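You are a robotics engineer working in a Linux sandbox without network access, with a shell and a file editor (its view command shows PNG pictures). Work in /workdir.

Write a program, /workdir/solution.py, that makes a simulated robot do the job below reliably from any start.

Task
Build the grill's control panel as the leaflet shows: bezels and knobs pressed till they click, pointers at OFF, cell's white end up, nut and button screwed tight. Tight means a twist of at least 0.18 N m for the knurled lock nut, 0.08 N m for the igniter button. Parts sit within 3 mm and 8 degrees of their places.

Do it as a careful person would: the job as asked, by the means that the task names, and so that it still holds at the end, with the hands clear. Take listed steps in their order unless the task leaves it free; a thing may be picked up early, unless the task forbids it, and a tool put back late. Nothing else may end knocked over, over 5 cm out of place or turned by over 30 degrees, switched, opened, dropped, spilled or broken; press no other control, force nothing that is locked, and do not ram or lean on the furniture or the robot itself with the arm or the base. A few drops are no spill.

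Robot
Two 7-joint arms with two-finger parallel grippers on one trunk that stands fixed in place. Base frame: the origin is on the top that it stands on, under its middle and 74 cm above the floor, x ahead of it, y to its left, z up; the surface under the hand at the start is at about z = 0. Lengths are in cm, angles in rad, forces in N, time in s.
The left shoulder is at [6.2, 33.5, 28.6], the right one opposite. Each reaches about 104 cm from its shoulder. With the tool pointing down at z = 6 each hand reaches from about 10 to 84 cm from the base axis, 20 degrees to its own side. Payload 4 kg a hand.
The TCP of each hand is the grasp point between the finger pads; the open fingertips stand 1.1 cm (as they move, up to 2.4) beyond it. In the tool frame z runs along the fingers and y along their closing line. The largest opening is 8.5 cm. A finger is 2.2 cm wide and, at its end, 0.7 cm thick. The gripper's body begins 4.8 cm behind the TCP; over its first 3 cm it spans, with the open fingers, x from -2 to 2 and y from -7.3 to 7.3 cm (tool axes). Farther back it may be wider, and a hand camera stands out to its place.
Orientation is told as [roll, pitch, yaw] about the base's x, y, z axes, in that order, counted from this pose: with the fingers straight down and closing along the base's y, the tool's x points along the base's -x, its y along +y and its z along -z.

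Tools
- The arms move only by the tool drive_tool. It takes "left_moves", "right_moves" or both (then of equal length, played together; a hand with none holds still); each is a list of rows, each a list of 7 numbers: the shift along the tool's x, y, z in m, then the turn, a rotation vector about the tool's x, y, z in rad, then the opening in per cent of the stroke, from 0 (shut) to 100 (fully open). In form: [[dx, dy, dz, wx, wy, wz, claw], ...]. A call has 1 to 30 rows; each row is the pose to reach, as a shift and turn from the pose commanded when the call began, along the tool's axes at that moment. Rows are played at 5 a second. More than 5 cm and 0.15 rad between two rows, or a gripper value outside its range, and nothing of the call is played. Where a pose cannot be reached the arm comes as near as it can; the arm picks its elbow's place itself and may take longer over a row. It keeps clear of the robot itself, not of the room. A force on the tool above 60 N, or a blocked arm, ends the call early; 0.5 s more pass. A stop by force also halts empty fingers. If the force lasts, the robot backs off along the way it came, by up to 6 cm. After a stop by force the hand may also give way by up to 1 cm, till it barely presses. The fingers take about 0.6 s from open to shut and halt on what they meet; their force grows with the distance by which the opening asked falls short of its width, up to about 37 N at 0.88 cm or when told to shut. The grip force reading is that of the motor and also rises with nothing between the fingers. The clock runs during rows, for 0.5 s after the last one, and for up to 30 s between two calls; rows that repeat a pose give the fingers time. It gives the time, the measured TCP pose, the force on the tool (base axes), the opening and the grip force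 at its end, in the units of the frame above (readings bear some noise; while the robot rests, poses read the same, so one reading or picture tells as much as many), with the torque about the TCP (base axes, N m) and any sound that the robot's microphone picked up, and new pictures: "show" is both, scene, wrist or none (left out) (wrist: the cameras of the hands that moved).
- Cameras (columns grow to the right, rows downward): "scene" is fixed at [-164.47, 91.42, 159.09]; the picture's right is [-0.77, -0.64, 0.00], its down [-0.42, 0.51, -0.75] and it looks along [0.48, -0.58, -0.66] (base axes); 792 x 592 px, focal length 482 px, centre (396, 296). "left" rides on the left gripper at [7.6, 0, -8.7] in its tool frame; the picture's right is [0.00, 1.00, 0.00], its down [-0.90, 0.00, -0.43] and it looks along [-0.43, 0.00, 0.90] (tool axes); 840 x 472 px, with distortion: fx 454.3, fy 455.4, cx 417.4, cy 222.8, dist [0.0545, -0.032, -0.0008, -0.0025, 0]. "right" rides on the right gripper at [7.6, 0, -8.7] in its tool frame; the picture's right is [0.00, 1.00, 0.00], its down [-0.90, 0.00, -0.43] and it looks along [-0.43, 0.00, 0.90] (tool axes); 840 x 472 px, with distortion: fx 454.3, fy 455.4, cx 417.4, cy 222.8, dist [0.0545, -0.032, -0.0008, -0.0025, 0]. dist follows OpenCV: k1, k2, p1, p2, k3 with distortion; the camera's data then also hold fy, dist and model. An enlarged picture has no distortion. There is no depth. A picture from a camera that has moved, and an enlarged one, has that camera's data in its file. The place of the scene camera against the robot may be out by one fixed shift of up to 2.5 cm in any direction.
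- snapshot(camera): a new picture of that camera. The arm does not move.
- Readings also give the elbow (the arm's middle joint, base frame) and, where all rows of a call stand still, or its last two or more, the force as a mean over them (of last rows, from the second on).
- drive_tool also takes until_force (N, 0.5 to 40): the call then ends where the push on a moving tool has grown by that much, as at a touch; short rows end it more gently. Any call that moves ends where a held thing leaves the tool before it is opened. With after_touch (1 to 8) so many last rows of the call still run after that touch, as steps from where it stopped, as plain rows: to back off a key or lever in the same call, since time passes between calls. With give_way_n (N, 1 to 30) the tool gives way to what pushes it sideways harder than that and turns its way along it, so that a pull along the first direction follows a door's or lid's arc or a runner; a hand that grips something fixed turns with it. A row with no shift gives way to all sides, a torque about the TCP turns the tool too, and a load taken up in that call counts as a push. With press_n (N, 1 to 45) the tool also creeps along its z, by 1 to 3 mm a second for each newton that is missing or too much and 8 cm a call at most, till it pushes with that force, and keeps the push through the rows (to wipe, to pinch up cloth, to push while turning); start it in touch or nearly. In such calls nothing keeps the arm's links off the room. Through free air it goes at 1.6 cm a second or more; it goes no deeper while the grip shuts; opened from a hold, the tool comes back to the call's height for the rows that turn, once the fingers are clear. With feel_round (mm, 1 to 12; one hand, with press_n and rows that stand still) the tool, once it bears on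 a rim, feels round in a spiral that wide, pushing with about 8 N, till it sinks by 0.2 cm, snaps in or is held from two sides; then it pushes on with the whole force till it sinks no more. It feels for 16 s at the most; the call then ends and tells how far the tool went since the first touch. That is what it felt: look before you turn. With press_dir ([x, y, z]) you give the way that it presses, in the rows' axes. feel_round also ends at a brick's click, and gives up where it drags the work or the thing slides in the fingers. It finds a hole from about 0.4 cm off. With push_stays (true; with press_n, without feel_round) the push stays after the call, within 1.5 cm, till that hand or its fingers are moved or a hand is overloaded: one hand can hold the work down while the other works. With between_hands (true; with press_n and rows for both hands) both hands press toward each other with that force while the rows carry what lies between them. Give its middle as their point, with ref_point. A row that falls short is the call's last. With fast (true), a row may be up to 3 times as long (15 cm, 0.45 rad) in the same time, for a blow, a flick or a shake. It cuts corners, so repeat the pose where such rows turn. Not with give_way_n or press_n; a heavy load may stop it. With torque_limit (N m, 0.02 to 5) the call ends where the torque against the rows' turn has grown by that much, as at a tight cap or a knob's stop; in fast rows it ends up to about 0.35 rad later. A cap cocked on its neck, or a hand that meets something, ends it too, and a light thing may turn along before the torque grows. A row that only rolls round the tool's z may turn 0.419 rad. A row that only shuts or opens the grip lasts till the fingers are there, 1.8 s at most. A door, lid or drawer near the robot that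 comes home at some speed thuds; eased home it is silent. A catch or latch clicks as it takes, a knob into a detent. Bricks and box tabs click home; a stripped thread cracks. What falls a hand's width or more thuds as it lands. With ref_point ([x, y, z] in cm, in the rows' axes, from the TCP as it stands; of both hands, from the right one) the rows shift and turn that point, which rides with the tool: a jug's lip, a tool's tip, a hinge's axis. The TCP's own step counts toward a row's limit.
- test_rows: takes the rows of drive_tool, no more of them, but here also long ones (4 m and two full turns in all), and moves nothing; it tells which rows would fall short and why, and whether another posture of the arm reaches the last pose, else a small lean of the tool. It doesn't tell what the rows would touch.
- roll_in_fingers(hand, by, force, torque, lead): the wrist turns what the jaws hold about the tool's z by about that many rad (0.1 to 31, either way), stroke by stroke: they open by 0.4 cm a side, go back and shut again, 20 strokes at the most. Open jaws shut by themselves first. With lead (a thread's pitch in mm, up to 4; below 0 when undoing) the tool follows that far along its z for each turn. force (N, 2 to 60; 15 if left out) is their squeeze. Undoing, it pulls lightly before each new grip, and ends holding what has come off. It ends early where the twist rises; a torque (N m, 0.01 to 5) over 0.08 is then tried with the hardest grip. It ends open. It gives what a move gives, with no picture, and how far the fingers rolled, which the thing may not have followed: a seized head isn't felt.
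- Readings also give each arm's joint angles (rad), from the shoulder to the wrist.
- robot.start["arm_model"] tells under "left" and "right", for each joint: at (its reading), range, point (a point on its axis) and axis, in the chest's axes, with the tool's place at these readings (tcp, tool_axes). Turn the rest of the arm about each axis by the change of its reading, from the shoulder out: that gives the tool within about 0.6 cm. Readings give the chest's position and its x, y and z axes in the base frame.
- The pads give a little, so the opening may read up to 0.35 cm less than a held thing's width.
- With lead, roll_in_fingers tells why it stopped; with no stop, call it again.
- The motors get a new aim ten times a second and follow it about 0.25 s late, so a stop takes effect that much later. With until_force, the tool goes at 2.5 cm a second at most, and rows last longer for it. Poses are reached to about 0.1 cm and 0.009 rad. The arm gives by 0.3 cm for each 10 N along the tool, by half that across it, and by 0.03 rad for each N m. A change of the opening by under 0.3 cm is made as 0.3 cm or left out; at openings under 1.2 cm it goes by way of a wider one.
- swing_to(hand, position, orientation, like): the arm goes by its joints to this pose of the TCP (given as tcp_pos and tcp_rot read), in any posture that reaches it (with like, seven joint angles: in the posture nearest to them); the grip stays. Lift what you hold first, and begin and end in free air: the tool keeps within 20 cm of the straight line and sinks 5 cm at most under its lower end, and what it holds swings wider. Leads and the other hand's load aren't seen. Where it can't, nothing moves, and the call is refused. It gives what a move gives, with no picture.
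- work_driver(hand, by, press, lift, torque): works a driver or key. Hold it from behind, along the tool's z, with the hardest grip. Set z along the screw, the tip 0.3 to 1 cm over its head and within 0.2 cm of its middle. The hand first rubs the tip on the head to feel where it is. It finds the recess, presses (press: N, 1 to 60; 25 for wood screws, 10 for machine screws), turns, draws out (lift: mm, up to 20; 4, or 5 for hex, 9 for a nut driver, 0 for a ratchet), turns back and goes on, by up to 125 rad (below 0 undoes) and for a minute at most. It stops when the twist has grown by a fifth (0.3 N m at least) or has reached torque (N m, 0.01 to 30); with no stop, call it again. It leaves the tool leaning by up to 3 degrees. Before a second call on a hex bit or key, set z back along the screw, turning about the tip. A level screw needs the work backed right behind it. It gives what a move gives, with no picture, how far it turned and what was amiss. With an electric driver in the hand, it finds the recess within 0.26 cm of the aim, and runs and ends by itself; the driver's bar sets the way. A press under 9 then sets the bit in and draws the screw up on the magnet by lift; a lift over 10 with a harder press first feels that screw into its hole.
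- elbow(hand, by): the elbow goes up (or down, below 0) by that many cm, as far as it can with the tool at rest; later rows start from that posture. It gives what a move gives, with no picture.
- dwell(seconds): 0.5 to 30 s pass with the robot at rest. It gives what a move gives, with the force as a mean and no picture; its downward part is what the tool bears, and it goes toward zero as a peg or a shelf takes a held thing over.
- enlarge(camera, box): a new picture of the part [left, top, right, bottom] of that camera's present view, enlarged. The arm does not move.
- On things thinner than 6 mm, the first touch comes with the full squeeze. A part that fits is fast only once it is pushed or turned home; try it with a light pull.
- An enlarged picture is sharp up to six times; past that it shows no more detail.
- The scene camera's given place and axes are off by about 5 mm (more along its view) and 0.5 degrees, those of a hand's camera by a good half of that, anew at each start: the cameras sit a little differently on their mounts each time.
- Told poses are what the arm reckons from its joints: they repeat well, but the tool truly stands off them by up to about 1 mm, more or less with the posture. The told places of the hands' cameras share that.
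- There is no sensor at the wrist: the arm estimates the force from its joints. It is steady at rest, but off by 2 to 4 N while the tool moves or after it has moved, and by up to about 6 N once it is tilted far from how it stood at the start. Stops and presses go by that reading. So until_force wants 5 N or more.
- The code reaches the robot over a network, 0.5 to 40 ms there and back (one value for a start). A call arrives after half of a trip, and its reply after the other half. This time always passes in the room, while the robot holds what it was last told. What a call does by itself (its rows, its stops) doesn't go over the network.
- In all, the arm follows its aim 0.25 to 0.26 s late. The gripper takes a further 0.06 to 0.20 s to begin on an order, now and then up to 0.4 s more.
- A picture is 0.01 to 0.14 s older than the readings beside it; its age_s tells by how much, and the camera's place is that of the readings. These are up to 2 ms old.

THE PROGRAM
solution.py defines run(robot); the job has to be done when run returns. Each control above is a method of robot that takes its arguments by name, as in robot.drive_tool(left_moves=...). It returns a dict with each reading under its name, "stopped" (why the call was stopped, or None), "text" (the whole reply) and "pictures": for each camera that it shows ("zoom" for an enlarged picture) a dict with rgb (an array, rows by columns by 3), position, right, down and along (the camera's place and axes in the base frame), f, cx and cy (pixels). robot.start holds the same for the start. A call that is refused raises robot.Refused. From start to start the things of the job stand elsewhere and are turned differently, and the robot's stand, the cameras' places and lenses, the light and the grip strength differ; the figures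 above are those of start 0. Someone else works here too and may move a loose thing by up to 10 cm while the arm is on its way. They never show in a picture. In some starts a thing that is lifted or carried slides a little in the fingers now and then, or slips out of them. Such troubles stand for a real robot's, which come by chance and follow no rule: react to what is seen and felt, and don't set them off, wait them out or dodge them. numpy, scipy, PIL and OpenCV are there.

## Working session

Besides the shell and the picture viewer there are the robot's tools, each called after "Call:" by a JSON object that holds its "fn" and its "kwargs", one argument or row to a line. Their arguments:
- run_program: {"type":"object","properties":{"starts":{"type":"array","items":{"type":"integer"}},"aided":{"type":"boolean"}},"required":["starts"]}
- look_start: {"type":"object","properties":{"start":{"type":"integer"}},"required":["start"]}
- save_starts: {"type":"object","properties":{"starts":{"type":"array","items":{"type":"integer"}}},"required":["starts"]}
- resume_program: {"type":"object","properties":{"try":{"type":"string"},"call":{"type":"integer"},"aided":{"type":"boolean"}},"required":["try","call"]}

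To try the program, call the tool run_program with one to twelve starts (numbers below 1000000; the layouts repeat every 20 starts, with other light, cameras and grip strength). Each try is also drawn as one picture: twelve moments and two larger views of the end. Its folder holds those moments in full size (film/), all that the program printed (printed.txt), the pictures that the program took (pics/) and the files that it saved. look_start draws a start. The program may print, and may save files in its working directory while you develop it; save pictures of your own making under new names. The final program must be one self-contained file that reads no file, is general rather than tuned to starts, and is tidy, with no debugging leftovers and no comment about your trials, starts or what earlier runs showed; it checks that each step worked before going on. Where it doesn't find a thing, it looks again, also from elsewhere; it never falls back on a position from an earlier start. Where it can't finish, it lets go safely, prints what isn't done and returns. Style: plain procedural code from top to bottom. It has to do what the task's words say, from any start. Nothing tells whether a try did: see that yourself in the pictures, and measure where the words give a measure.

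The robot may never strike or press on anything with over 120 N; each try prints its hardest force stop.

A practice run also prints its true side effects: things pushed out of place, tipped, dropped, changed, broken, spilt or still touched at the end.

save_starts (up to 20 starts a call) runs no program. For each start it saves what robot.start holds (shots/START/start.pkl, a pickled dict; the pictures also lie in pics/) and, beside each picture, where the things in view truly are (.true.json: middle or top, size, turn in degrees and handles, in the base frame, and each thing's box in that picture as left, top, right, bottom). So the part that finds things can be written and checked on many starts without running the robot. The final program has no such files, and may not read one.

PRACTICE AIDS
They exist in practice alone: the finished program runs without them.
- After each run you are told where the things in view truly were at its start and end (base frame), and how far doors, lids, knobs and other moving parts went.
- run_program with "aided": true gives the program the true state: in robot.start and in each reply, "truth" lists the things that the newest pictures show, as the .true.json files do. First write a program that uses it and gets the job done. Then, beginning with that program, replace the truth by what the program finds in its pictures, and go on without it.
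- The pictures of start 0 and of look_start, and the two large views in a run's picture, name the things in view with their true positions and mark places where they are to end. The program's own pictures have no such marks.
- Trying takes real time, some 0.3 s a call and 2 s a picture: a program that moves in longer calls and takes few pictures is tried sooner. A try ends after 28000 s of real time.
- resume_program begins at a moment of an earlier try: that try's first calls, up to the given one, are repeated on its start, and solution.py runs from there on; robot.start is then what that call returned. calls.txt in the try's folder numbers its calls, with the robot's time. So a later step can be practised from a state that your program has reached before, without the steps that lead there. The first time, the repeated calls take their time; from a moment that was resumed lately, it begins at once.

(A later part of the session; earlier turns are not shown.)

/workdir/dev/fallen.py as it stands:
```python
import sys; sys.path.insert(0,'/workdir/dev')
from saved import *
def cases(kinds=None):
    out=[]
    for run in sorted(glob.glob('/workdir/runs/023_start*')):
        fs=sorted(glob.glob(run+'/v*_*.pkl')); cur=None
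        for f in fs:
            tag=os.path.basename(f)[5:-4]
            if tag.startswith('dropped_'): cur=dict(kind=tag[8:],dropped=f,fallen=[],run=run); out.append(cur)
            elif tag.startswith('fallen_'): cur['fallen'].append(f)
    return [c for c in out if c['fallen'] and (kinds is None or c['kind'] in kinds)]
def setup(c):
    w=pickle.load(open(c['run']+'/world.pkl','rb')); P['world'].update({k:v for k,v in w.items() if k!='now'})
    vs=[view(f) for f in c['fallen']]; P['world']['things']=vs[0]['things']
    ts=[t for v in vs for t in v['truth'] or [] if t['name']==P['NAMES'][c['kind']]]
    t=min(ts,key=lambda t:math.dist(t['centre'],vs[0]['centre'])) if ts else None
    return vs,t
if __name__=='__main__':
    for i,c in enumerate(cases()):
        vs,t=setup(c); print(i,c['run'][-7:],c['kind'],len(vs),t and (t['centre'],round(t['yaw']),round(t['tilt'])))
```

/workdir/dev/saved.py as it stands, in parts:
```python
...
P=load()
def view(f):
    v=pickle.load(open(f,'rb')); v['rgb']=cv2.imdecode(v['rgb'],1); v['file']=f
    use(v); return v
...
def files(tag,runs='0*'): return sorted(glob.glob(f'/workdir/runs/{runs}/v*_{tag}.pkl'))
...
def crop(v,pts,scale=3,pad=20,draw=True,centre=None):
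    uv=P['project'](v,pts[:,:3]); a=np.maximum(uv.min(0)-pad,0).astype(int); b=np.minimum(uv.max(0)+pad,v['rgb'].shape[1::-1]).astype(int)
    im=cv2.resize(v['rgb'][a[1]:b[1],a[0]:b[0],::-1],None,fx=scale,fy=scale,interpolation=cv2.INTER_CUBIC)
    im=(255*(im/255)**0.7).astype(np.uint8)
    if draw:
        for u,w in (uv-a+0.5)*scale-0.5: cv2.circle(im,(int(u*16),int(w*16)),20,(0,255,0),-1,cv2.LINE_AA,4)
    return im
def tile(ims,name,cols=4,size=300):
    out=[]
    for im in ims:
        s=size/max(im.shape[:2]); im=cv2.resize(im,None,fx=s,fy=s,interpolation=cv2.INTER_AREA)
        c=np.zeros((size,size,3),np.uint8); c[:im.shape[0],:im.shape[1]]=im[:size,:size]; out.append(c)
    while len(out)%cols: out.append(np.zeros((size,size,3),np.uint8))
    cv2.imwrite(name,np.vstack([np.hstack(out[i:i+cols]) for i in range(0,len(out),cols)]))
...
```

```bash
cd /workdir; cat src/d_vision.py src/e_room.py
```

```text
# ---------------------------------------------------------------- the pictures

def ramp(value, zero, one):
    return np.clip((value - zero) / (one - zero), 0, 1)


def hues(rgb):
    """Red over green, green over blue, and brightness, all as logarithms."""
    logs = np.log(cv2.GaussianBlur(rgb.astype(np.float32), (0, 0), 0.7) + 4)
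    return np.dstack([logs[..., 0] - logs[..., 1], logs[..., 1] - logs[..., 2], logs.mean(2)])


def wood_hue(views):
    """The bench's colour as this camera shows it: the commonest brown in its pictures."""
    seen = np.concatenate([hues(view['rgb'])[:280:4, ::4].reshape(-1, 3) for view in views])
    brown = seen[(seen[:, 0] > 0.12) & (seen[:, 1] > 0.22) & (seen[:, 2] > 3.4)]
    hue = np.median(brown, 0)
    for _ in range(3):
        hue = np.median(brown[np.abs(brown - hue)[:, :2].max(1) < 0.08], 0)
    return hue


def colours(view):
    """How much each pixel looks like each material, judged against the bench's wood."""
    if 'colours' not in view:
        a, b, light = np.moveaxis(hues(view['rgb']) - world['wood'][view['hand']], 2, 0)
        bleached, reddish = -1.35 * a - 1.89 * b, 0.81 * a - 0.58 * b
        grey = ramp(bleached, 0.3, 0.6) * ramp(np.abs(reddish), 0.18, 0.09)
        green = ramp(reddish, -0.12, -0.22) * ramp(a, -0.18, -0.3)
        maps = {'grey': grey, 'white': grey * ramp(light, -0.3, 0.1), 'green': green,
                'plain': ramp(bleached, 0.6, 0.3) * ramp(np.abs(reddish), 0.25, 0.12),
                'wood': ramp(np.abs(bleached), 0.6, 0.3) * ramp(np.abs(reddish), 0.11, 0.06),
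                'brass': ramp(reddish, -0.04, -0.1) * ramp(bleached, 0.75, 0.4) * (1 - green),
                'pale': ramp(bleached, 0.0, 0.5), 'orange': ramp(reddish, 0.04, 0.13), 'red': ramp(reddish, 0.3, 0.5),
                'dark': ramp(light, -0.1, -0.5), 'undark': ramp(light, -1.2, -0.6),
                'black': ramp(light, -0.8, -1.4)}
        view['colours'] = {name: (255 * image).astype(np.uint8) for name, image in maps.items()}
    return view['colours']


def as_view(picture, hand, tool, opening):
    view = {name: picture[name] for name in ('rgb', 'f', 'fy', 'cx', 'cy', 'dist')}
    return dict(view, hand=hand, tool=tool, opening=opening, position=np.array(picture['position'], float),
                axes=np.column_stack([picture['right'], picture['down'], picture['along']]).astype(float))


def look(robot, hand):
    picture = note(robot.snapshot(camera=hand))['pictures'][hand]
    TRUTH.update({(t['name'], tuple(t['centre'])): t for t in world['now'].get('truth', [])})  # dev
    return as_view(picture, hand, measured(hand), reading(hand, 'opening'))


def camera(view, mount=None):
    """The camera's place and axes, corrected by how it was found to sit on its mount."""
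    mount = world['mount'][view['hand']] if mount is None else mount
    return view['position'] + view['axes'] @ mount[:3], view['axes'] @ Rotation.from_rotvec(mount[3:6]).as_matrix()


def project(view, points, mount=None):
    position, axes = camera(view, mount)
    seen = (points - position) @ axes
    depth = np.maximum(seen[..., 2], 1e-3)
    x, y = seen[..., 0] / depth, seen[..., 1] / depth
    k1, k2, p1, p2 = view['dist'][:4]
    r2 = np.minimum(x * x + y * y, 2.0)
    gain = 1 + k1 * r2 + k2 * r2 * r2
    x, y = x * gain + 2 * p1 * x * y + p2 * (r2 + 2 * x * x), y * gain + p1 * (r2 + 2 * y * y) + 2 * p2 * x * y
    return np.stack([view['cx'] + view['f'] * x, view['cy'] + view['fy'] * y], -1)


def shown(view, pixels):
    """Whether these pixels lie in the picture and clear of the fingers."""
    u, v = pixels[..., 0], pixels[..., 1]
    height, width = view['rgb'].shape[:2]
    free = (v < view['cy'] + 34 + 3 * view['opening']) | (np.abs(u - view['cx']) < 16 * view['opening'])
    return free & (u > 2) & (u < width - 3) & (v > 2) & (v < height - 3)


def sample(image, pixels):
    flat = pixels.reshape(-1, 2).astype(np.float32)
    grid = np.resize(flat, (len(flat) // 1024 + 1, 1024, 2))
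    values = cv2.remap(image, grid, None, cv2.INTER_LINEAR, borderMode=cv2.BORDER_REPLICATE)
    return values.reshape(-1, *image.shape[2:])[:len(flat)].reshape(pixels.shape[:-1] + image.shape[2:])


def spread(points, places):
    """The points of a thing for each of its places (x, y, z, yaw)."""
    x, y, z, yaw = np.moveaxis(np.asarray(places, float), -1, 0)[..., None]
    c, s = np.cos(yaw), np.sin(yaw)
    return np.stack([x + c * points[:, 0] - s * points[:, 1], y + s * points[:, 0] + c * points[:, 1], z + points[:, 2]], -1)


def likeness(views, marks, places):
    """From 0 to 1, how well each place shows the marks, in the two views that show them best."""
    scores, whole = np.zeros((len(views), len(places)), np.float32), np.zeros(len(places))
    for view, score in zip(views, scores):
        alive = np.flatnonzero(shown(view, project(view, places[:, :3] + [0, 0, marks[0][1][0, 2]])))
        whole[alive] += shown(view, project(view, spread(ring(2, 2, 4), places[alive]))).all(1)
        product = np.ones(len(alive))
        for colour, points, enough in marks:
            pixels = project(view, spread(points, places[alive]))
            visible = shown(view, pixels)
            share = (sample(colours(view)[colour], pixels) * visible).sum(1) / np.maximum(visible.sum(1), 0.5 * len(points))
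            product = product * np.minimum(share / 255 / enough, 1) * (0.9 + 0.1 * share / 255)
            alive, product = alive[product > 0.02], product[product > 0.02]
        score[alive] = product ** (2 / len(marks))
    return np.maximum(np.sort(scores, 0)[-2:].mean(0), 0.8 * scores.max(0) * (whole == 1))


def lattice(half, step, turns=(0.0,)):
    axis = np.arange(-half, half + step / 2, step)
    return np.stack(np.meshgrid(axis, axis, 0.0, turns, indexing='ij'), -1).reshape(-1, 4)


def search(views, marks, middle, half, count, allowed=lambda place: True):
    """The likeliest places of a thing with these marks in a square round middle, best first, each with its likeness."""
    round_marks, turned_marks = marks
    places = lattice(half, 0.3) + [*middle[:3], 0.0]
    scores = np.concatenate([likeness(views, round_marks, some) for some in np.array_split(places, len(places) // 20000 + 1)])
    places, scores = places[scores > 0.25], scores[scores > 0.25]
    steps = [(lattice(0.9, 0.3, np.arange(0, TAU, 0.07)), 1.0), (lattice(0.3, 0.1, np.arange(-4, 5) * 0.03), 0.98)]
    found = []
    while len(found) < count and scores.any():
        place = places[scores.argmax()]
        scores[np.linalg.norm(places[:, :2] - place[:2], axis=1) < 2.5] = 0
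        if allowed(place):
            for shifts, share in steps if turned_marks else [(lattice(0.6, 0.1), 0.98)]:
                near = likeness(views, round_marks + turned_marks, place + shifts)
                place = place + (shifts[near.argmax()] if share == 1 else shifts[near >= share * near.max()].mean(0))
            found.append((float(near.max()), place))
    return sorted(found, key=lambda item: -item[0])


def softened(view):
    if 'soft' not in view:
        view['soft'] = cv2.GaussianBlur(np.sqrt(view['rgb'].astype(np.float32) / 255 + 0.01), (0, 0), 0.7)
    return view['soft']


def edge_hits(image, pixels, across, span):
    """For each pixel the nearest strong edge within span pixels across its outline, and how clear an edge that is."""
    offsets, along = np.arange(-math.ceil(span) - 2, math.ceil(span) + 2.1, 0.5), across[:, None, ::-1] * [-1, 1]
    lines = [sample(image, pixels[:, None] + offsets[:, None] * across[:, None] + k * along) for k in (-1.5, 0, 1.5)]
    profile = sum(lines) / 3
    slope = np.linalg.norm(profile[:, 4:] - profile[:, :-4], axis=2)
    before, at, after, offsets = slope[:, :-2], slope[:, 1:-1], slope[:, 2:], offsets[3:-3]
    peaks = at * (at >= before) * (at >= after)
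    best = np.arange(len(pixels)), np.argmax(peaks * np.exp(-(offsets / span) ** 2), 1)
    bend = np.minimum(before - 2 * at + after, -1e-9)
    offset = offsets[best[1]] + 0.25 * np.clip((before - after)[best] / bend[best], -1, 1)
    askew = np.linalg.norm(lines[2] - lines[0], axis=2)[:, 3:-3][best]
    return pixels + offset[:, None] * across, peaks[best] ** 2 / (peaks[best] ** 2 + askew ** 2 + 0.02 ** 2)


def visible_edges(view, kind, where, without=None):
    """The edges of a thing in the frame `where` that neither it, the fingers nor the built things hide."""
    eye, tip = camera(view)[0], fingertip(view['opening'])
    edges = edges_of(SHAPES[kind], into(where, eye))
    points = out_of(where, edges[:, :3])
    rays = (eye - points) / np.linalg.norm(eye - points, axis=1, keepdims=True)
    way = points[:, None] + (0.06 + 0.03 * np.arange(50) ** 1.45)[:, None] * rays[:, None]
    fingers = [solid('dark', tip - 9, tip, (1.15, 2.0), at=(0, side * (view['opening'] / 2 + 1.97), 0)) for side in (-1, 1)]
    hiders = [(SHAPES[kind], where), (fingers, tool_frame(view['tool']))]
    hiders += [(SHAPES[thing['kind']], place_frame(thing['place'])) for thing in world['things']
               if thing['built'] and thing is not without and thing['kind'] != kind]
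    clear = shown(view, project(view, points)) | (np.abs(into(hiders[1][1], points)[:, 1]) < view['opening'] / 2 + 0.1)
    clear &= (np.abs(project(view, points) - [420, 236]) < [415, 231]).all(1)
    for shape, at in hiders:
        clear[clear] = ~material(shape, into(at, way[clear])).any(1)
    return edges[clear]


def trials(*halves):
    """A lattice of changes (shift, turn) with these half widths."""
    steps = (0.1, 0.1, 0.1, 0.05, 0.05, 0.05)
    axes = [np.arange(-round(half / step), round(half / step) + 1) * step for half, step in zip(halves, steps)]
    return np.stack(np.meshgrid(*axes, indexing='ij'), -1).reshape(-1, 6)


def fit_edges(views, outlines, where, pivot, changes, doubt, coarse=1):
    """Lays an outline on each view, starting with the best of these changes about the pivot.

    Gives the share of the edges that the views then bear out, and the thing's frame."""
    def changed(changes):
        return pivot @ frame(changes[..., :3], Rotation.from_rotvec(changes[..., 3:]).as_matrix()) @ np.linalg.inv(pivot) @ where

    def pixels(changes, along=0.0):
        return np.concatenate([project(view, out_of(changed(changes), edges[:, :3] + along * edges[:, 3:])) + [0, k * len(view['rgb'])]
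                               for k, (view, edges) in enumerate(zip(views, outlines))], -2)

    def normals(change):
        along = pixels(change, 0.01) - pixels(change)
        return along[:, ::-1] * [-1, 1] / (np.linalg.norm(along, axis=1, keepdims=True) + 1e-9)

    if sum(map(len, outlines)) < 12:
        return 0.0, where
    image, middle = np.vstack([softened(view) for view in views]), out_of(where, np.vstack(outlines)[:, :3]).mean(0)
    scale = np.mean([view['f'] / np.linalg.norm(middle - view['position']) for view in views])
    aside, scores = max(1.2, 0.05 * coarse * scale) * normals(np.zeros(6)), []
    for some in np.array_split(changes, len(changes) // 400 + 1):
        at = pixels(some)
        slope = np.linalg.norm(sample(image, at + aside) - sample(image, at - aside), axis=-1)
        scores += list((slope / (slope + 0.08)).mean(1))
    change, stiffness = changes[np.argmax(scores)].copy(), np.diag((0.15 / (np.array(doubt) + 1e-4)) ** 2)
    for reach in (0.13 * coarse ** 0.5, 0.1 * coarse ** 0.25, 0.07):
        across = normals(change)
        hits, sharp = edge_hits(image, pixels(change), across, max(1.5, reach * scale))
        for _ in range(3):
            miss, *nudged = ((pixels(change + 1e-4 * np.eye(7, 6, -1)) - hits) * across).sum(-1) / scale
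            slopes = (np.array(nudged) - miss) / 1e-4
            weight = sharp / (1 + (miss / (0.5 * reach)) ** 2) ** 2
            change -= np.linalg.solve(slopes * weight @ slopes.T + stiffness, slopes @ (weight * miss) + stiffness @ change)
    return float((sharp * (np.abs(miss) < max(0.05, 1 / scale))).mean()), changed(change)


def fit_shape(views, kind, where, pivot, changes, doubt, without=None):
    """Fits a thing's visible edges, and once more with those that show where it was found."""
    for starts in (changes, np.zeros((1, 6))):
        share, found = fit_edges(views, [visible_edges(view, kind, where, without) for view in views], where, pivot, starts, doubt)
        where, pivot = found, found @ np.linalg.inv(where) @ pivot
    return share, where


def pointer_turn(view, where):
    """How far a knob's pointer stands from the x axis of this frame, or None if it does not show."""
    def along(image, turns, sides):
        strips = joined(*[stroke((0.55, y, 3.2), (1.7, y, 3.2), 12) for y in sides])
        values = sample(image, project(view, out_of(where, spread(strips, np.outer(turns, [0, 0, 0, 1])))))
        return values.reshape(len(turns), len(sides), 12, -1)

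    turns, sides, redness = np.arange(-180, 180) * TAU / 360, np.linspace(-0.4, 0.4, 41), hues(view['rgb']) @ np.float32([1.3, 0.3, 0])
    contrast = along(redness, turns, (-0.1, 0, 0.1)).mean((1, 2, 3)) - along(redness, turns, (-0.27, 0.27)).mean((1, 2, 3))
    view['pointer'] = contrast.max()  # dev
    if contrast.max() < 0.08:
        return None
    # The pointer's own line is surer than its bearing from the knob's middle.
    turn = turns[contrast.argmax()]
    rgb = along(cv2.GaussianBlur(view['rgb'].astype(np.float32), (0, 0), 0.7), [turn], sides)[0]
    profile = rgb / rgb[np.abs(sides) > 0.3].mean((0, 1)) @ [1, -0.6, -0.4]
    weights = ramp(profile / np.maximum(profile.max(0), 0.02), 0.35, 0.65) + 1e-6
    slope = np.polyfit([0, *np.linspace(0.55, 1.7, 12)], [0, *sides @ weights / weights.sum(0)], 1, w=[0.8] + [1] * 12)[0]
    return wrap(turn + slope)


def place_of(where):
    return np.array([*where[:3, 3], math.atan2(where[1, 0], where[0, 0])])


def fit_place(view, kind, place, half, without=None):
    """The place within half of this one at which a thing's edges fit the picture best, and their share that does."""
    where, turn = place_frame(place), 0.25 * ('faces' in PARTS[kind])
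    share, where = fit_shape([view], kind, where, where, trials(half, half, 0, 0, 0, turn), (2, 2, 0, 0, 0, turn), without)
    turn = pointer_turn(view, where) if kind == 'knob' else 0.0
    return (0.0, place) if turn is None else (share, place_of(where) + [0, 0, 0, turn])


def measure(view, kind, guess, half):
    """The exact place of the thing that one close view shows near guess, or None."""
    likeness, place = (search([view], MARKS[kind], guess, half, 1) + [(0.0, guess)])[0]
    starts = [guess] + [place + [0, 0, 0, turn] for turn in (np.arange(0, TAU, 0.5) if kind == 'valve' else [0])]
    fits = [fit_place(view, kind, start, 0.5 if 'faces' in PARTS[kind] else 1.2) for start in starts]
    share, place = max(fits, key=lambda fit: fit[0] + 0.07 * (fit is fits[0]))
    view['last'] = (likeness, share)  # dev
    return place if share > (0.24 if likeness > 0.5 else 0.36) else None


def rightly_coloured(view, shape, points, where):
    """How far the pieces of a shape, filled by these points, show their own colours."""
    eye = into(where, camera(view)[0])
    rays = (eye - points) / np.linalg.norm(eye - points, axis=1, keepdims=True)
    passed = material(shape, points[:, None] + np.linspace(7, 0, 36)[:, None] * rays[:, None])
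    pieces, pixels = passed[np.arange(len(points)), (passed > 0).argmax(1)], project(view, out_of(where, points))
    return np.mean([sample(colours(view)[shape[piece - 1][0]], pixels[pieces == piece]).mean() / 255 for piece in set(pieces)])


def fit_fallen(views, kind, place):
    """A score and the frame for a part that rests on this place in any way, if it is there."""
    def rated(fit):
        return fit[0] * (0.2 + 0.8 * np.mean([rightly_coloured(view, SHAPES[kind], points, fit[1]) for view in views])), fit[1]

    points, fits = filling(SHAPES[kind]), []
    middle, spins = points.mean(0), np.arange(4 if 'faces' in PARTS[kind] else 1) * TAU / 4
    for tilt, spin, yaw in itertools.product(np.arange(2 if kind in FLAT else 9) * TAU / 16, spins, np.arange(14) * TAU / 14):
        if not spin or math.sin(tilt) > 0.8:
            axes = turned(yaw, tilt) @ turned(spin)
            pivot = frame(place[:3] + [0, 0, 0.15 - ((points - middle) @ axes[2]).min()], np.eye(3))
            where = pivot @ frame(-axes @ middle, axes)
            fits.append(fit_edges(views, [visible_edges(view, kind, where) for view in views], where, pivot,
                                  3 * trials(0.4, 0.4, 0.2, 0, 0, 0.05 * (len(spins) > 1)), (2, 2, 2, 0.2, 0.2, 0.5), 3))
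    fits = sorted(fits, key=lambda fit: -fit[0])[:40]
    for count in (12, 4):
        fits = [fit_shape(views, kind, where, where @ frame(middle, np.eye(3)), 2 * trials(0.1, 0.1, 0.1, 0.05, 0.05, 0.05),
                          (2, 2, 2, 0.5, 0.5, 0.5)) for _, where in sorted(map(rated, fits), key=lambda fit: -fit[0])[:count]]
    return max(map(rated, fits), key=lambda fit: fit[0])


def stereo_points(view, others):
    """Points that stand clear of the bench, found by matching one view against its neighbours height by height."""
    def flat(view):
        lens = np.array([[view['f'], 0, view['cx']], [0, view['fy'], view['cy']], [0, 0, 1]])
        small = lens / [[3], [3], [1]]
        size = (view['rgb'].shape[1] // 3, view['rgb'].shape[0] // 3)
        pixels = np.dstack(cv2.initUndistortRectifyMap(lens, np.array(view['dist']), None, small, size, cv2.CV_32FC1))
        image = sample(np.log(cv2.GaussianBlur(view['rgb'].astype(np.float32), (0, 0), 1.6) + 10), pixels)
        position, axes = camera(view)
        return image - cv2.blur(image, (9, 9)), shown(view, pixels).astype(np.float32), position, axes @ np.linalg.inv(small)

    def local(image):
        return cv2.blur(cv2.transform(image, np.ones((1, 3))), (7, 7))

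    image, valid, position, rays = flat(view)
    others = [flat(other) for other in others]
    size, energy = valid.shape[::-1], local(image * image)
    heights = np.arange(0, 29, 0.4)
    match = np.zeros((len(heights), *valid.shape), np.float32)
    for k, z in enumerate(heights):
        alike = []
        for image2, valid2, position2, rays2 in others:
            warp = np.linalg.inv(rays2) @ (rays + np.outer(position - position2, rays[2]) / (z - position[2]))
            moved, seen = (cv2.warpPerspective(a, warp, size, flags=cv2.INTER_LINEAR | cv2.WARP_INVERSE_MAP) for a in (image2, valid2))
            alike.append(2 * local(image * moved) / (energy + local(moved * moved) + 0.002) * (cv2.blur(seen, (7, 7)) > 0.99))
        match[k] = np.sort(alike, 0)[-2:].mean(0)
    best = match.argmax(0)
    rival = np.where(np.abs(np.arange(len(heights))[:, None, None] - best) > 4, match, 0).max(0)
    v, u = np.nonzero((match.max(0) > np.maximum(0.6, rival + 0.15)) & (heights[best] > 1.5) & (cv2.blur(valid, (7, 7)) > 0.99))
    directions = np.column_stack([u, v, np.ones(len(u))]) @ rays.T
    return position + directions * ((heights[best[v, u]] - position[2]) / directions[:, 2])[:, None]


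# ---------------------------------------------------------------- room for the hands

def frame_of(thing):
    """A thing's own frame; a fallen one has a lie, which is that frame counted from its place."""
    return place_frame(thing['place']) @ thing.get('lie', np.eye(4))


def posts_of(thing):
    if 'lie' in thing:
        return np.insert(out_of(frame_of(thing), filling(SHAPES[thing['kind']])[::5]), 3, 0.3, axis=1) + [0, 0, 0.2, 0]
    bulk = np.array(BULK[thing['kind']], float)
    return np.column_stack([spread(bulk, thing['place']), bulk[:, 3]])


def obstacles(without=None):
    return np.vstack([world['posts']] + [posts_of(thing) for thing in world['things'] if thing is not without])


def hand_balls(opening):
    """The hand, its camera and the wrist as balls (x, y, z, radius) in the tool's frame."""
    y, tip = opening / 2, fingertip(opening)
    half = [(x, y + 0.35, tip - back, 0.5) for x in (-0.7, 0.7) for back in (0.5, 1.7, 2.9)]
    half += [(0, y + 1.0, tip - 4.6, 1.4), (0, y + 1.9, tip - 5.4, 1.5), (0, 5.0, -8.0, 1.9)]
    half += [(x, y, -9.8, 1.6) for x, y in ((-3.2, 1.3), (-1.5, 3.2), (1.5, 3.2), (3.2, 1.3))]
    body = [(0, 0, -7, 2.2), (4.5, 0, -12, 3.0), (8.2, 0, -10, 3.2)] + [(0, 0, z, 5.0) for z in (-13, -18, -24, -WRIST)]
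    return np.array(half + [(x, -y, z, radius) for x, y, z, radius in half] + body)


def gaps(balls, pose, posts):
    """How far each ball of a hand at this pose is from the nearest post that reaches up to it."""
    centres = balls[:, :3] @ tool_axes(pose).T + pose[:3]
    posts = posts[(np.abs(posts[:, :2] - centres[-1, :2] / 2 - pose[:2] / 2).max(1) < 27)
                  & (posts[:, 2] > (centres[:, 2] - balls[:, 3]).min() - 0.05)]
    if not len(posts):
        return np.full(len(balls), 20.0)
    aside = cdist(centres[:, :2], posts[:, :2]) - posts[:, 3]
    above = np.maximum(centres[:, 2:] - posts[:, 2], 0)
    return np.where(above > 0, np.hypot(np.maximum(aside, 0), above), aside).min(1) - balls[:, 3]


def awkwardness(hand, poses, opening, posts):
    """A cost for working at these poses: for nearness to things and to the ends of the arm's reach."""
    balls, cost = hand_balls(opening), 0.0
    large = balls[:, 3] > 1
    for pose in poses:
        length = np.linalg.norm(wrist(hand, pose))
        to_stop = abs(wrap(twist(hand, pose)))
        heights = balls[large, :3] @ tool_axes(pose)[2] + pose[2] - balls[large, 3]
        if not 24.6 < length < 72.6 or to_stop < 0.25 or heights.min() < 0.7:
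            return math.inf
        room = gaps(balls, pose, posts)
        if room.min() < -0.4:
            return math.inf
        cost += 3 * (ramp(room[~large], 1.5, -0.4) ** 2).sum() + 20 * ramp(room[large].min(), 3.5, -0.4) ** 3
        cost += 2.5 * ramp(to_stop, 1.1, 0.25) + ramp(length, 27, 24.6) + 4 * ramp(length, 57, 72)
        cost += 3 * ramp(-SIDE[hand] * azimuth(hand, pose), 1.1, 1.7)
    return cost / len(poses)


def route(hand, start, goal, opening, load=None):
    """Poses from start to goal, crossing as low as the hand and its load pass clear of everything."""
    start, goal = np.array(start), wound(hand, goal)
    balls, posts = hand_balls(opening), obstacles(load and load['thing'])
    if load:
        radius = min(BULK[load['thing']['kind']][0][3], 3.0)
        balls = np.vstack([[*load['at'] - [0, 0, radius], radius], balls])
    balls[:, 2] += 1.5
    least = min(gaps(balls, start, posts).min(), gaps(balls, goal, posts).min(), 1.8) - 0.3
    for z in np.arange(max(start[2], goal[2]), 35, 2.0) if max(start[2], goal[2]) < 35 else [max(start[2], goal[2])]:
        poses = arc(hand, start, goal, z)
        if all(gaps(balls, pose, posts).min() > least for pose in in_steps(poses[0], poses[1:], 3.0)):
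            break
    return poses + [goal]


def in_reach(robot, hand, poses, opening):
    try:
        text = robot.test_rows(**rows_to(hand, poses, opening))['text']
    except robot.Refused as why:
        log('test refused', why)  # dev
        return False
    if 'every row is in reach' not in text: log('   test', hand, np.array(poses[-1]), text.split('(', 1)[-1][:70])  # dev
    return 'every row is in reach' in text


def rise(robot, hand):
    move(robot, hand, [raised(here(hand), max(0.0, 32 - here(hand)[2]))], world['opening'][hand])


def ready(robot, hand, goal=None):
    """Brings the hand high over the bench's middle, in the arm's plainest posture, twisted as the goal needs."""
    pose = np.array([43, 16 * SIDE[hand], 32, 0, 0], float)
    pose[3] = azimuth(hand, pose) + (math.pi if goal is None else np.clip(twist(hand, goal), 0.5, TAU - 0.5))
    rise(robot, hand)
    if not swing(robot, hand, pose):
        move(robot, hand, arc(hand, here(hand), pose, 32), world['opening'][hand])
        swing(robot, hand, pose)


def park(robot, hand):
    spot = wound(hand, [14, 62 * SIDE[hand], HIGH, -SIDE[hand] * TAU / 4, 0])
    rise(robot, hand)
    if here(hand)[0] > 48 or not swing(robot, hand, spot):
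        ready(robot, hand)
        swing(robot, hand, spot)
    world['working'] = None


def use(robot, hand, goal=None):
    """Makes this empty hand the working one, with the other out of its way and its joints set for the goal."""
    if world['working'] == OTHER[hand]:
        park(robot, OTHER[hand])
    far_round = goal is not None and abs(twist(hand, goal) - twist(hand, here(hand))) > 1.3
    if world['working'] != hand or far_round or abs(reading(hand, 'joint angles')[2]) > 0.45:
        ready(robot, hand, goal)
    world['working'] = hand


def straighten(robot, hand):
    """Lifts an elbow that has strayed to the side."""
    if abs(reading(hand, 'joint angles')[2]) > 0.45 and abs(here(hand)[4]) < 0.1:
        try:
            note(robot.elbow(hand=hand, by=12))
        except robot.Refused:
            pass


def travel(robot, hand, goal, opening, load=None):
    """Takes the hand over everything to the goal. False if it did not get there."""
    if not load:
        use(robot, hand, goal)
    way = route(hand, here(hand), goal, opening, load)
    if not (in_reach(robot, hand, way, opening) and move(robot, hand, way, opening)):
        return False
    straighten(robot, hand)
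    if abs(reading(hand, 'joint angles')[2]) > 0.7: log('   posture', hand, here(hand), reading(hand, 'joint angles'))  # dev
    return np.linalg.norm(here(hand)[:3] - goal[:3]) < 1.0 and np.abs(wrap(here(hand)[3:] - goal[3:])).max() < 0.1
```

```bash
cd /workdir; cut -c1-230 runs/025_start60/log.txt | sed -n '1,200p' | grep -v "^\[[0-9]*\] found [bkcnm]" | head -120; cat dev/saved.py dev/t_fallen.py; ls runs/025_start60 | head -80
```

```text
[46] jig [(0.96, [26.76, 14.53, 0.0, 0.0]), (0.59, [41.1, 14.5, 0.0, 3.14])]
[93] calibrated left 31 median miss 0.01 [-0.262, -0.43, -0.662] [1.709, 0.848, 0.104] [27.07, 13.911, 0.0, -0.0]
[143] calibrated right 20 median miss 0.006 [-0.171, 0.183, -0.191] [-6.55, 0.401, 6.243] [27.01, 13.971, 0.0, 0.003]
[154] found panel 1.613 [41.768, 14.049, 0.0, -0.003] 
[154] found valve 1.542 [35.053, 50.729, 0.0, 1.864] 
[154] found valve 1.53 [50.266, 46.775, 0.0, 1.474] 
[154] found valve 1.473 [17.252, 9.434, 0.0, 0.591] 
[154] found valve 1.441 [18.105, 23.702, 0.0, 5.225] 
[154] wall 74 posts 3319
[190] choose valve (2.9, 18.5) left at [50.266, 46.775, 0.0, 1.474] yaw 4.616 pitch 0 w 2.2 cost 7.166  end [29.976, 32.41, 6.027, 3.141, 0.0]
[195]   sight valve [50.273, 46.857, 0.0, 1.489] [0.988, 0.651] 
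[204]   grip 2.2 46.4 [-0.023, -0.007, -0.017, -0.006, -0.004] [0.7, -0.9, -1.0]
[210]   held [0.055, 0.029, -0.003] -0.0 -0.001 [0.742, 0.768]
[217]   lowered [-0.053, -0.05, 0.503, -0.002, 0.007] [0.7, 0.2, -0.7]
[219]   pressed {} [-0.063, -0.04, 0.493, -0.002, 0.012] [-1.5, 1.0, 10.7] 
[224]   pressed {'feel_round': 4} [-0.053, 0.11, 0.503, -0.001, 0.014] [0.5, -1.5, 0.2] : it sank and bears again, or is held from two sides; the comm
[230]   held [0.118, -0.0, 0.476] -0.002 -0.0 [0.53, 0.745]
[236]   put down [-0.005, -0.017, 0.027, -0.002, -0.005]
[239] choose valve (2.9, 18.5) left at [50.274, 46.866, 0.0, 7.772] yaw 10.913 pitch 0 w 2.2 cost 6.858  end [29.976, 32.41, 6.027, 3.141, 0.0]
[241]   sight valve [50.253, 46.748, 0.0, 1.494] [0.987, 0.607] 
[250]   grip 2.2 46.0 [-0.013, 0.052, 0.053, -0.008, 0.0] [-0.6, 0.4, -1.8]
[251]   STOP left stopped in row 5 (left hand): the held thing left the tool; the commanded pose is now the  [50.22, 46.72, 11.6, 4.637, 0.002] [50.253, 46.748, 13.027, 4.636, 0.0]
[255]   DROPPED valve [29.92, 32.39, 11.43, 3.141, 0.002]
[258]   truth []
[282] found valve 1.039 [50.5, 51.145, 0.0, 1.68] 
[293] choose valve (2.9, 18.5) left at [50.5, 51.145, 0.0, 1.68] yaw 4.822 pitch 0 w 2.2 cost 6.85  end [29.976, 32.41, 6.027, 3.141, 0.0]
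[302]   sight valve [50.547, 50.609, -0.0, 1.557] [0.7, 0.302] 
[311]   grip 2.2 45.4 [0.013, -0.029, -0.017, 0.005, -0.002] [0.0, -0.5, -2.0]
[317]   held [-0.855, 0.007, 1.28] 0.271 -0.001 [0.24, 0.433]
[317]   SLID
[321]   held [-0.204, -0.001, -0.004] 0.0 -0.001 [0.319, 0.397]
[327]   put down [-0.017, -0.049, 0.883, 0.002, -0.007]
[329] choose valve (2.9, 18.5) left at [50.547, 50.638, 0.0, 1.55] yaw 4.691 pitch 0 w 2.2 cost 6.849  end [29.976, 32.41, 6.027, 3.141, 0.0]
[331]   sight valve [50.436, 50.098, 0.0, 1.525] [0.688, 0.319] 
[340]   grip 2.2 45.9 [0.054, -0.038, 0.023, 0.004, 0.005] [0.3, 0.3, -2.0]
[342]   STOP left stopped in row 5 (left hand): the held thing left the tool; the commanded pose is now the  [50.41, 50.13, 11.04, 4.67, 0.0] [50.436, 50.098, 13.027, 4.666, 0.0]
[346]   DROPPED valve [29.95, 32.41, 11.45, 3.138, 0.002]
[349]   truth []
[374] found valve 1.071 [50.25, 51.161, 0.0, 4.695] 
[389] choose valve (2.9, 18.5) left at [50.25, 51.161, 0.0, 4.695] yaw 7.837 pitch 0 w 2.2 cost 6.856  end [29.976, 32.41, 6.027, 3.141, 0.0]
[394]   sight valve [50.34, 51.352, -0.0, -1.608] [0.924, 0.364] 
[404]   grip 2.2 45.7 [-0.08, -0.002, -0.047, 0.002, 0.005] [-0.2, 0.4, -1.0]
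[410]    posture left [30.02, 32.37, 11.37, 3.145, 0.0] [0.613, 0.234, 0.703, 2.443, -0.295, 0.536, 0.328]
[410]   held [1.794, 0.0, -0.154] -0.333 -0.0 [0.323, 0.472]
[410]   SLID
[414]   held [-0.004, -0.002, 0.001] -0.0 0.0 [0.357, 0.44]
[421]   put down [0.041, -0.009, 0.352, 0.0, 0.002]
[423] choose valve (2.9, 18.5) left at [50.341, 51.357, 0.0, -1.608] yaw 1.533 pitch 0 w 2.2 cost 6.852  end [29.976, 32.41, 6.027, 3.141, 0.0]
[425]   sight valve [50.382, 51.7, -0.0, -1.638] [0.902, 0.361] 
[435]   grip 2.2 46.0 [0.028, 0.05, 0.003, 0.002, 0.0] [-0.1, 1.1, -0.8]
[441]   held [-0.084, 0.02, -0.002] 0.0 -0.0 [0.337, 0.386]
[448]   lowered [-0.087, -0.051, 0.922, -0.005, -0.001] [-0.9, 0.0, 0.2]
[450]   pressed {} [-0.157, -0.071, 0.872, -0.006, -0.005] [-2.2, -0.6, 7.7] 
[467]   pressed {'feel_round': 4} [-0.257, 0.009, 0.922, 0.009, 0.026] [9.1, -2.8, 7.8] 
[473]   held [0.079, 0.008, 0.002] 0.0 -0.0 [0.345, 0.404]
[480]   put down [-0.015, 0.012, 0.011, -0.007, -0.0]
[482] choose valve (2.9, 18.5) left at [50.378, 51.647, 0.0, 4.652] yaw 7.793 pitch 0 w 2.2 cost 6.853  end [29.976, 32.41, 6.027, 3.141, 0.0]
[484]   sight valve [50.329, 51.377, -0.0, -1.591] [0.961, 0.326] 
[493]   grip 2.2 45.8 [0.021, -0.017, 0.023, 0.0, -0.003] [-0.6, -1.0, -1.5]
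[500]   held [0.96, 0.018, -0.018] -0.336 -0.0 [0.311, 0.412]
[500]   SLID
[505]   held [-0.208, -0.004, -0.004] -0.0 0.0 [0.324, 0.399]
[511]   put down [0.001, -0.067, 0.543, 0.001, 0.002]
[514] choose valve (2.9, 18.5) left at [50.33, 51.394, 0.0, -1.585] yaw 1.557 pitch 0 w 2.2 cost 6.853  end [29.976, 32.41, 6.027, 3.141, 0.0]
[516]   sight valve [50.323, 51.469, -0.0, -1.545] [0.933, 0.348] 
[525]   grip 2.2 46.0 [0.027, -0.079, 0.033, 0.003, 0.003] [0.9, -1.1, -0.9]
[531]   held [0.339, -0.031, -0.043] -0.177 0.001 [0.288, 0.398]
[531]   SLID
[535]   held [-0.071, 0.018, -0.001] 0.0 -0.0 [0.341, 0.408]
[542]   put down [0.006, 0.011, 0.054, 0.002, 0.002]
[544] choose valve (2.9, 18.5) left at [50.321, 51.549, 0.0, 4.743] yaw 7.885 pitch 0 w 2.2 cost 6.853  end [29.976, 32.41, 6.027, 3.141, 0.0]
[546]   sight valve [50.333, 51.495, -0.0, -1.491] [0.918, 0.36] 
[555]   grip 2.2 45.9 [0.037, 0.025, 0.093, -0.004, -0.002] [0.4, 1.1, -1.9]
[561]   held [-0.014, -0.008, -0.0] 0.0 0.0 [0.346, 0.38]
[567]   lowered [0.013, 0.048, 1.21, 0.002, -0.0] [0.1, 0.2, -0.4]
[569]   pressed {} [0.033, 0.048, 1.2, 0.002, 0.004] [-1.6, -0.1, 9.5] 
[586]   pressed {'feel_round': 4} [0.473, -0.282, 0.86, -0.003, -0.004] [-1.9, 3.6, 5.8] 
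[592]   held [-0.001, -0.004, -0.001] -0.0 0.0 [0.317, 0.387]
[598]   put down [-0.033, -0.025, 0.093, 0.003, 0.003]
[601] choose valve (2.9, 18.5) left at [50.335, 51.472, 0.0, 4.797] yaw 7.938 pitch 0 w 2.2 cost 6.853  end [29.976, 32.41, 6.027, 3.141, 0.0]
[602]   sight valve [50.33, 51.461, -0.0, -1.46] [0.92, 0.364] 
[611]   grip 2.2 46.0 [0.05, 0.029, 0.053, 0.003, 0.002] [0.7, 0.1, -1.9]
[617]   held [-0.034, -0.01, 0.0] 0.0 0.001 [0.332, 0.344]
[623]   lowered [-0.066, 0.029, 1.18, 0.004, -0.003] [-0.3, 0.6, 0.1]
[625]   pressed {} [-0.056, 0.019, 1.17, 0.004, -0.0] [-1.5, 0.4, 9.3] 
[642]   pressed {'feel_round': 4} [0.454, -0.241, 0.86, -0.022, -0.008] [-2.5, 3.6, 4.9] 
[647]   held [0.023, -0.001, 0.001] 0.0 -0.0 [0.308, 0.406]
[654]   put down [0.05, 0.019, 0.053, 0.0, 0.0]
[656] choose valve (2.9, 18.5) left at [50.332, 51.437, 0.0, -1.458] yaw 1.684 pitch 0 w 2.2 cost 6.854  end [29.976, 32.41, 6.027, 3.141, 0.0]
[658]   sight valve [50.329, 51.492, -0.0, -1.403] [0.925, 0.353] 
[667]   grip 2.2 45.5 [0.041, -0.052, 0.063, -0.006, 0.002] [-0.1, 0.2, -2.3]
[673]   held [0.211, 0.001, 0.002] -0.0 0.0 [0.322, 0.373]
[679]   lowered [-0.024, 0.01, 1.57, 0.004, -0.003] [-0.9, -1.2, -0.1]
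[681]   pressed {} [-0.014, 0.01, 1.56, 0.004, 0.0] [-2.5, -1.7, 9.5] 
[698]   pressed {'feel_round': 4} [0.536, -0.28, 1.16, -0.027, -0.003] [-4.1, 4.0, 4.4] 
[703]   held [-0.136, -0.007, -0.002] -0.0 0.0 [0.307, 0.364]
[710]   put down [-0.009, 0.028, 0.393, 0.0, -0.002]
[712] choose valve (2.9, 18.5) left at [50.319, 51.549, 0.0, -1.404] yaw 1.738 pitch 0 w 2.2 cost 6.853  end [29.976, 32.41, 6.027, 3.141, 0.0]
[714]   sight valve [50.284, 51.714, -0.0, -1.386] [0.91, 0.361] 
[723]   grip 2.2 45.7 [0.056, -0.054, 0.013, 0.001, -0.004] [0.6, -0.6, -3.0]
[729]   held [-0.012, -0.009, -0.0] -0.0 0.0 [0.317, 0.397]
[734]   lowered [0.061, -0.0, 1.18, 0.002, -0.002] [0.7, 0.1, -2.2]
[737]   pressed {} [0.051, -0.03, 1.16, -0.003, 0.007] [0.6, 3.3, 9.0] 
[753]   pressed {'feel_round': 4} [0.361, -0.29, 0.83, -0.021, 0.01] [7.0, -0.8, 2.0] 
[759]   held [-0.021, -0.009, 0.002] 0.0 -0.0 [0.354, 0.416]
[765]   put down [0.042, 0.018, 0.001, 0.002, -0.0]
[782] END 17 left
import pickle, glob, numpy as np, cv2, os, sys, math
def load(*names):
    ns={}; cwd=os.getcwd(); os.chdir('/tmp')
    for f in sorted(glob.glob('/workdir/src/[a-z]_*.py')): exec(compile(open(f).read(),f,'exec'),ns)
    os.chdir(cwd); ns['world']['now']={'clock':0}; ns['world']['jig']={}; ns['save']=lambda *a,**k:None
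    return ns
P=load()
def view(f):
    v=pickle.load(open(f,'rb')); v['rgb']=cv2.imdecode(v['rgb'],1); v['file']=f
    use(v); return v
def use(v):
    P['world'].update(mount=v['mount'],wood=v['wood']); P['world']['now']['truth']=v['truth'] or []
def files(tag,runs='0*'): return sorted(glob.glob(f'/workdir/runs/{runs}/v*_{tag}.pkl'))
def true(v,kind,near):
    t=[P['true_place'](t,kind) for t in v['truth'] or [] if t['name']==P['NAMES'][kind]]
    if not t: return None
    p,tilt=min(t,key=lambda q:np.linalg.norm(q[0][:2]-near[:2]))
    return (p,tilt)
def crop(v,pts,scale=3,pad=20,draw=True,centre=None):
    uv=P['project'](v,pts[:,:3]); a=np.maximum(uv.min(0)-pad,0).astype(int); b=np.minimum(uv.max(0)+pad,v['rgb'].shape[1::-1]).astype(int)
    im=cv2.resize(v['rgb'][a[1]:b[1],a[0]:b[0],::-1],None,fx=scale,fy=scale,interpolation=cv2.INTER_CUBIC)
    im=(255*(im/255)**0.7).astype(np.uint8)
    if draw:
        for u,w in (uv-a+0.5)*scale-0.5: cv2.circle(im,(int(u*16),int(w*16)),20,(0,255,0),-1,cv2.LINE_AA,4)
    return im
def tile(ims,name,cols=4,size=300):
    out=[]
    for im in ims:
        s=size/max(im.shape[:2]); im=cv2.resize(im,None,fx=s,fy=s,interpolation=cv2.INTER_AREA)
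        c=np.zeros((size,size,3),np.uint8); c[:im.shape[0],:im.shape[1]]=im[:size,:size]; out.append(c)
    while len(out)%cols: out.append(np.zeros((size,size,3),np.uint8))
    cv2.imwrite(name,np.vstack([np.hstack(out[i:i+cols]) for i in range(0,len(out),cols)]))
def held_outline(v,outline,load=None):
    l=load or v['load']; axes=P['tool_axes'](v['tool'])
    return P['moved'](outline,np.array([*(v['tool'][:3]+axes@l['at']),l['turn']]),axes@P['tool_axes']([0,0,0,0,l['pitch']]).T)
import sys,time; sys.path.insert(0,'/workdir/dev')
from fallen import *
rng=np.random.default_rng(0); ims=[]
sel=[int(a) for a in sys.argv[3:]]; mode=sys.argv[2]
for i,c in enumerate(cases()):
    if sel and i not in sel: continue
    vs,t=setup(c); kind=c['kind']
    if len(vs)<3: continue
    d=view(c['dropped'])
    vs={'close':vs[-2:],'far':[vs[0],d],'mix':[vs[0],d,vs[-1]]}[mode]
    vs=[v for v in vs if P['shown'](v,P['project'](v,P['spread'](P['ring'](2,0,6),[*t['centre'],0]))).all()]
    if len(vs)<2: continue
    t0=time.time(); col,r=P['PATCHES'][kind]; found=[]
    z=t['centre'][2]; sup=min((0,1.4,3,6.3),key=lambda s:abs(z-{'nut':.5,'bezel':.7,'cell':.8}.get(kind,1.4)-s-(1.8 if t['tilt']<20 and kind=='valve' else 0)))
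    sp=P['search'](vs,([(col,P['ring'](r,1.1),1)],[]),[*t['centre'][:2],sup],3,3)
    if not sp: print(i,kind,'no patch'); continue
    like,spot=min(sp,key=lambda s:math.dist(s[1][:2],t['centre'][:2]))
    share,where=P['fit_fallen'](vs,kind,spot)
    mid=P['out_of'](where,np.array([[{'valve':1.2}.get(kind,0),0,P['HEIGHT'][kind]/2]]))[0]
    tilt=round(math.degrees(math.acos(np.clip(where[2,2],-1,1)))); err=mid-t['centre']
    base=np.linalg.norm(vs[0]['position']-vs[1]['position'])
    print(i,kind,f'base {base:.0f} like {like:.2f} sup {sup} score {share:.2f} err',np.round(err,1),'tilt',tilt,round(t['tilt']),f'{time.time()-t0:.0f}s','BAD' if np.abs(err).max()>0.45 or (abs(tilt-t['tilt'])>15 and kind!='nut') else '',flush=True)
    for v in vs[-1:]:
        e=P['visible_edges'](v,kind,where)
        if len(e): im=crop(v,P['out_of'](where,e[:,:3]),2,25); cv2.putText(im,str(i),(2,24),0,.9,(255,255,0),2); ims.append(im)
tile(ims,sys.argv[1],5,290)
calls.txt
film
film.png
log.txt
map.pkl
pics
printed.txt
solution.py
v001_sight_valve.pkl
v002_held_valve.pkl
v003_held_valve.pkl
v004_sight_valve.pkl
v005_dropped_valve.pkl
v006_again_valve.pkl
v007_again_valve.pkl
v008_again_valve.pkl
v009_again_valve.pkl
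v010_again_valve.pkl
v011_again_valve.pkl
v012_again_valve.pkl
v013_again_valve.pkl
v014_again_valve.pkl
v015_sight_valve.pkl
v016_held_valve.pkl
v017_held_valve.pkl
v018_sight_valve.pkl
v019_dropped_valve.pkl
v020_again_valve.pkl
v021_again_valve.pkl
v022_again_valve.pkl
v023_again_valve.pkl
v024_again_valve.pkl
v025_again_valve.pkl
v026_again_valve.pkl
v027_again_valve.pkl
v028_again_valve.pkl
v029_sight_valve.pkl
v030_held_valve.pkl
v031_held_valve.pkl
v032_sight_valve.pkl
v033_held_valve.pkl
v034_held_valve.pkl
v035_sight_valve.pkl
v036_held_valve.pkl
v037_held_valve.pkl
v038_sight_valve.pkl
v039_held_valve.pkl
v040_held_valve.pkl
v041_sight_valve.pkl
v042_held_valve.pkl
v043_held_valve.pkl
v044_sight_valve.pkl
v045_held_valve.pkl
v046_held_valve.pkl
v047_sight_valve.pkl
v048_held_valve.pkl
v049_held_valve.pkl
v050_sight_valve.pkl
v051_held_valve.pkl
v052_held_valve.pkl
```

```bash
cd /workdir; cat > dev/t_lean.py <<'EOF'
import sys,time; sys.path.insert(0,'/workdir/dev')
from saved import *
run=sys.argv[1]; fs=files('again_valve',run); groups=[]
for f in fs:
    n=int(os.path.basename(f)[1:4])
    if groups and n==groups[-1][-1][0]+1: groups[-1].append((n,f))
    else: groups.append([(n,f)])
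ims=[]
P['log']=lambda *a: print(*[np.round(v,3).tolist() if isinstance(v,(np.ndarray,float,np.floating)) else v for v in a])
for g in groups:
    vs=[view(f) for _,f in g]; v=vs[0]
    W=P['world']; W.update(things=[dict(t) for t in v['things']],posts=np.zeros((0,4)),false=[],lost={'valve':v['near']})
    jig=[t for t in W['things'] if t['kind']=='jig'][0]['place']; W['jig']={'left':jig,'right':jig}
    t0=time.time()
    c=P['candidates'](vs,['valve'],(32,jig[1],0),62)
    print('cands',[(round(s,2),np.round(p,1).tolist()) for s,k,p in c[:3]],round(time.time()-t0))
    P['list_fallen'](vs,'valve'); print('time',time.time()-t0)
    th=W['things'][-1]
    if 'lie' in th:
        where=P['frame_of'](th); print(np.round(where,2))
        for v in P['nearest_views'](vs,th['place']):
            e=P['visible_edges'](v,'valve',where); pts=P['out_of'](where,e[:,:3])
            ims+= [crop(v,pts,5,20,False),crop(v,pts,5,20)]
tile(ims,'/tmp/lean.png',6,240)
EOF
python3 dev/t_lean.py 025_start60
```

```text
cands [(np.float64(1.04), [50.5, 51.1, 0.0, 1.7])] 1
   fallen? valve [50.359, 49.308, 0.0] 0.516 [50.215, 47.873, 1.08] tilt 1.344
   fallen? valve [52.0, 48.94, 0.0] 0.492 [50.296, 47.956, 1.681] tilt 0.946
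   fallen? valve [50.333, 51.49, 0.0] 0.504 [50.247, 47.939, 1.695] tilt 0.954
found fallen valve 0.516 [50.416, 53.327, -3.262, 1.534]
time 116.41775178909302
[[-5.000e-02 -1.000e+00  4.000e-02  5.022e+01]
 [ 2.300e-01  2.000e-02  9.700e-01  4.787e+01]
 [-9.700e-01  6.000e-02  2.200e-01  1.080e+00]
 [ 0.000e+00  0.000e+00  0.000e+00  1.000e+00]]
cands [(np.float64(1.07), [50.2, 51.2, 0.0, 4.7])] 1
   fallen? valve [51.224, 49.136, 0.0] 0.522 [50.277, 48.102, 1.396] tilt 0.937
   fallen? valve [50.2, 50.957, 0.0] 0.525 [50.256, 48.685, 0.99] tilt 0.692
found fallen valve 0.525 [50.315, 52.256, -0.297, 1.554]
time 75.82841515541077
[[ 1.000e-02 -1.000e+00  1.000e-02  5.026e+01]
 [ 7.700e-01  1.000e-02  6.400e-01  4.868e+01]
 [-6.400e-01  0.000e+00  7.700e-01  9.900e-01]
 [ 0.000e+00  0.000e+00  0.000e+00  1.000e+00]]
```

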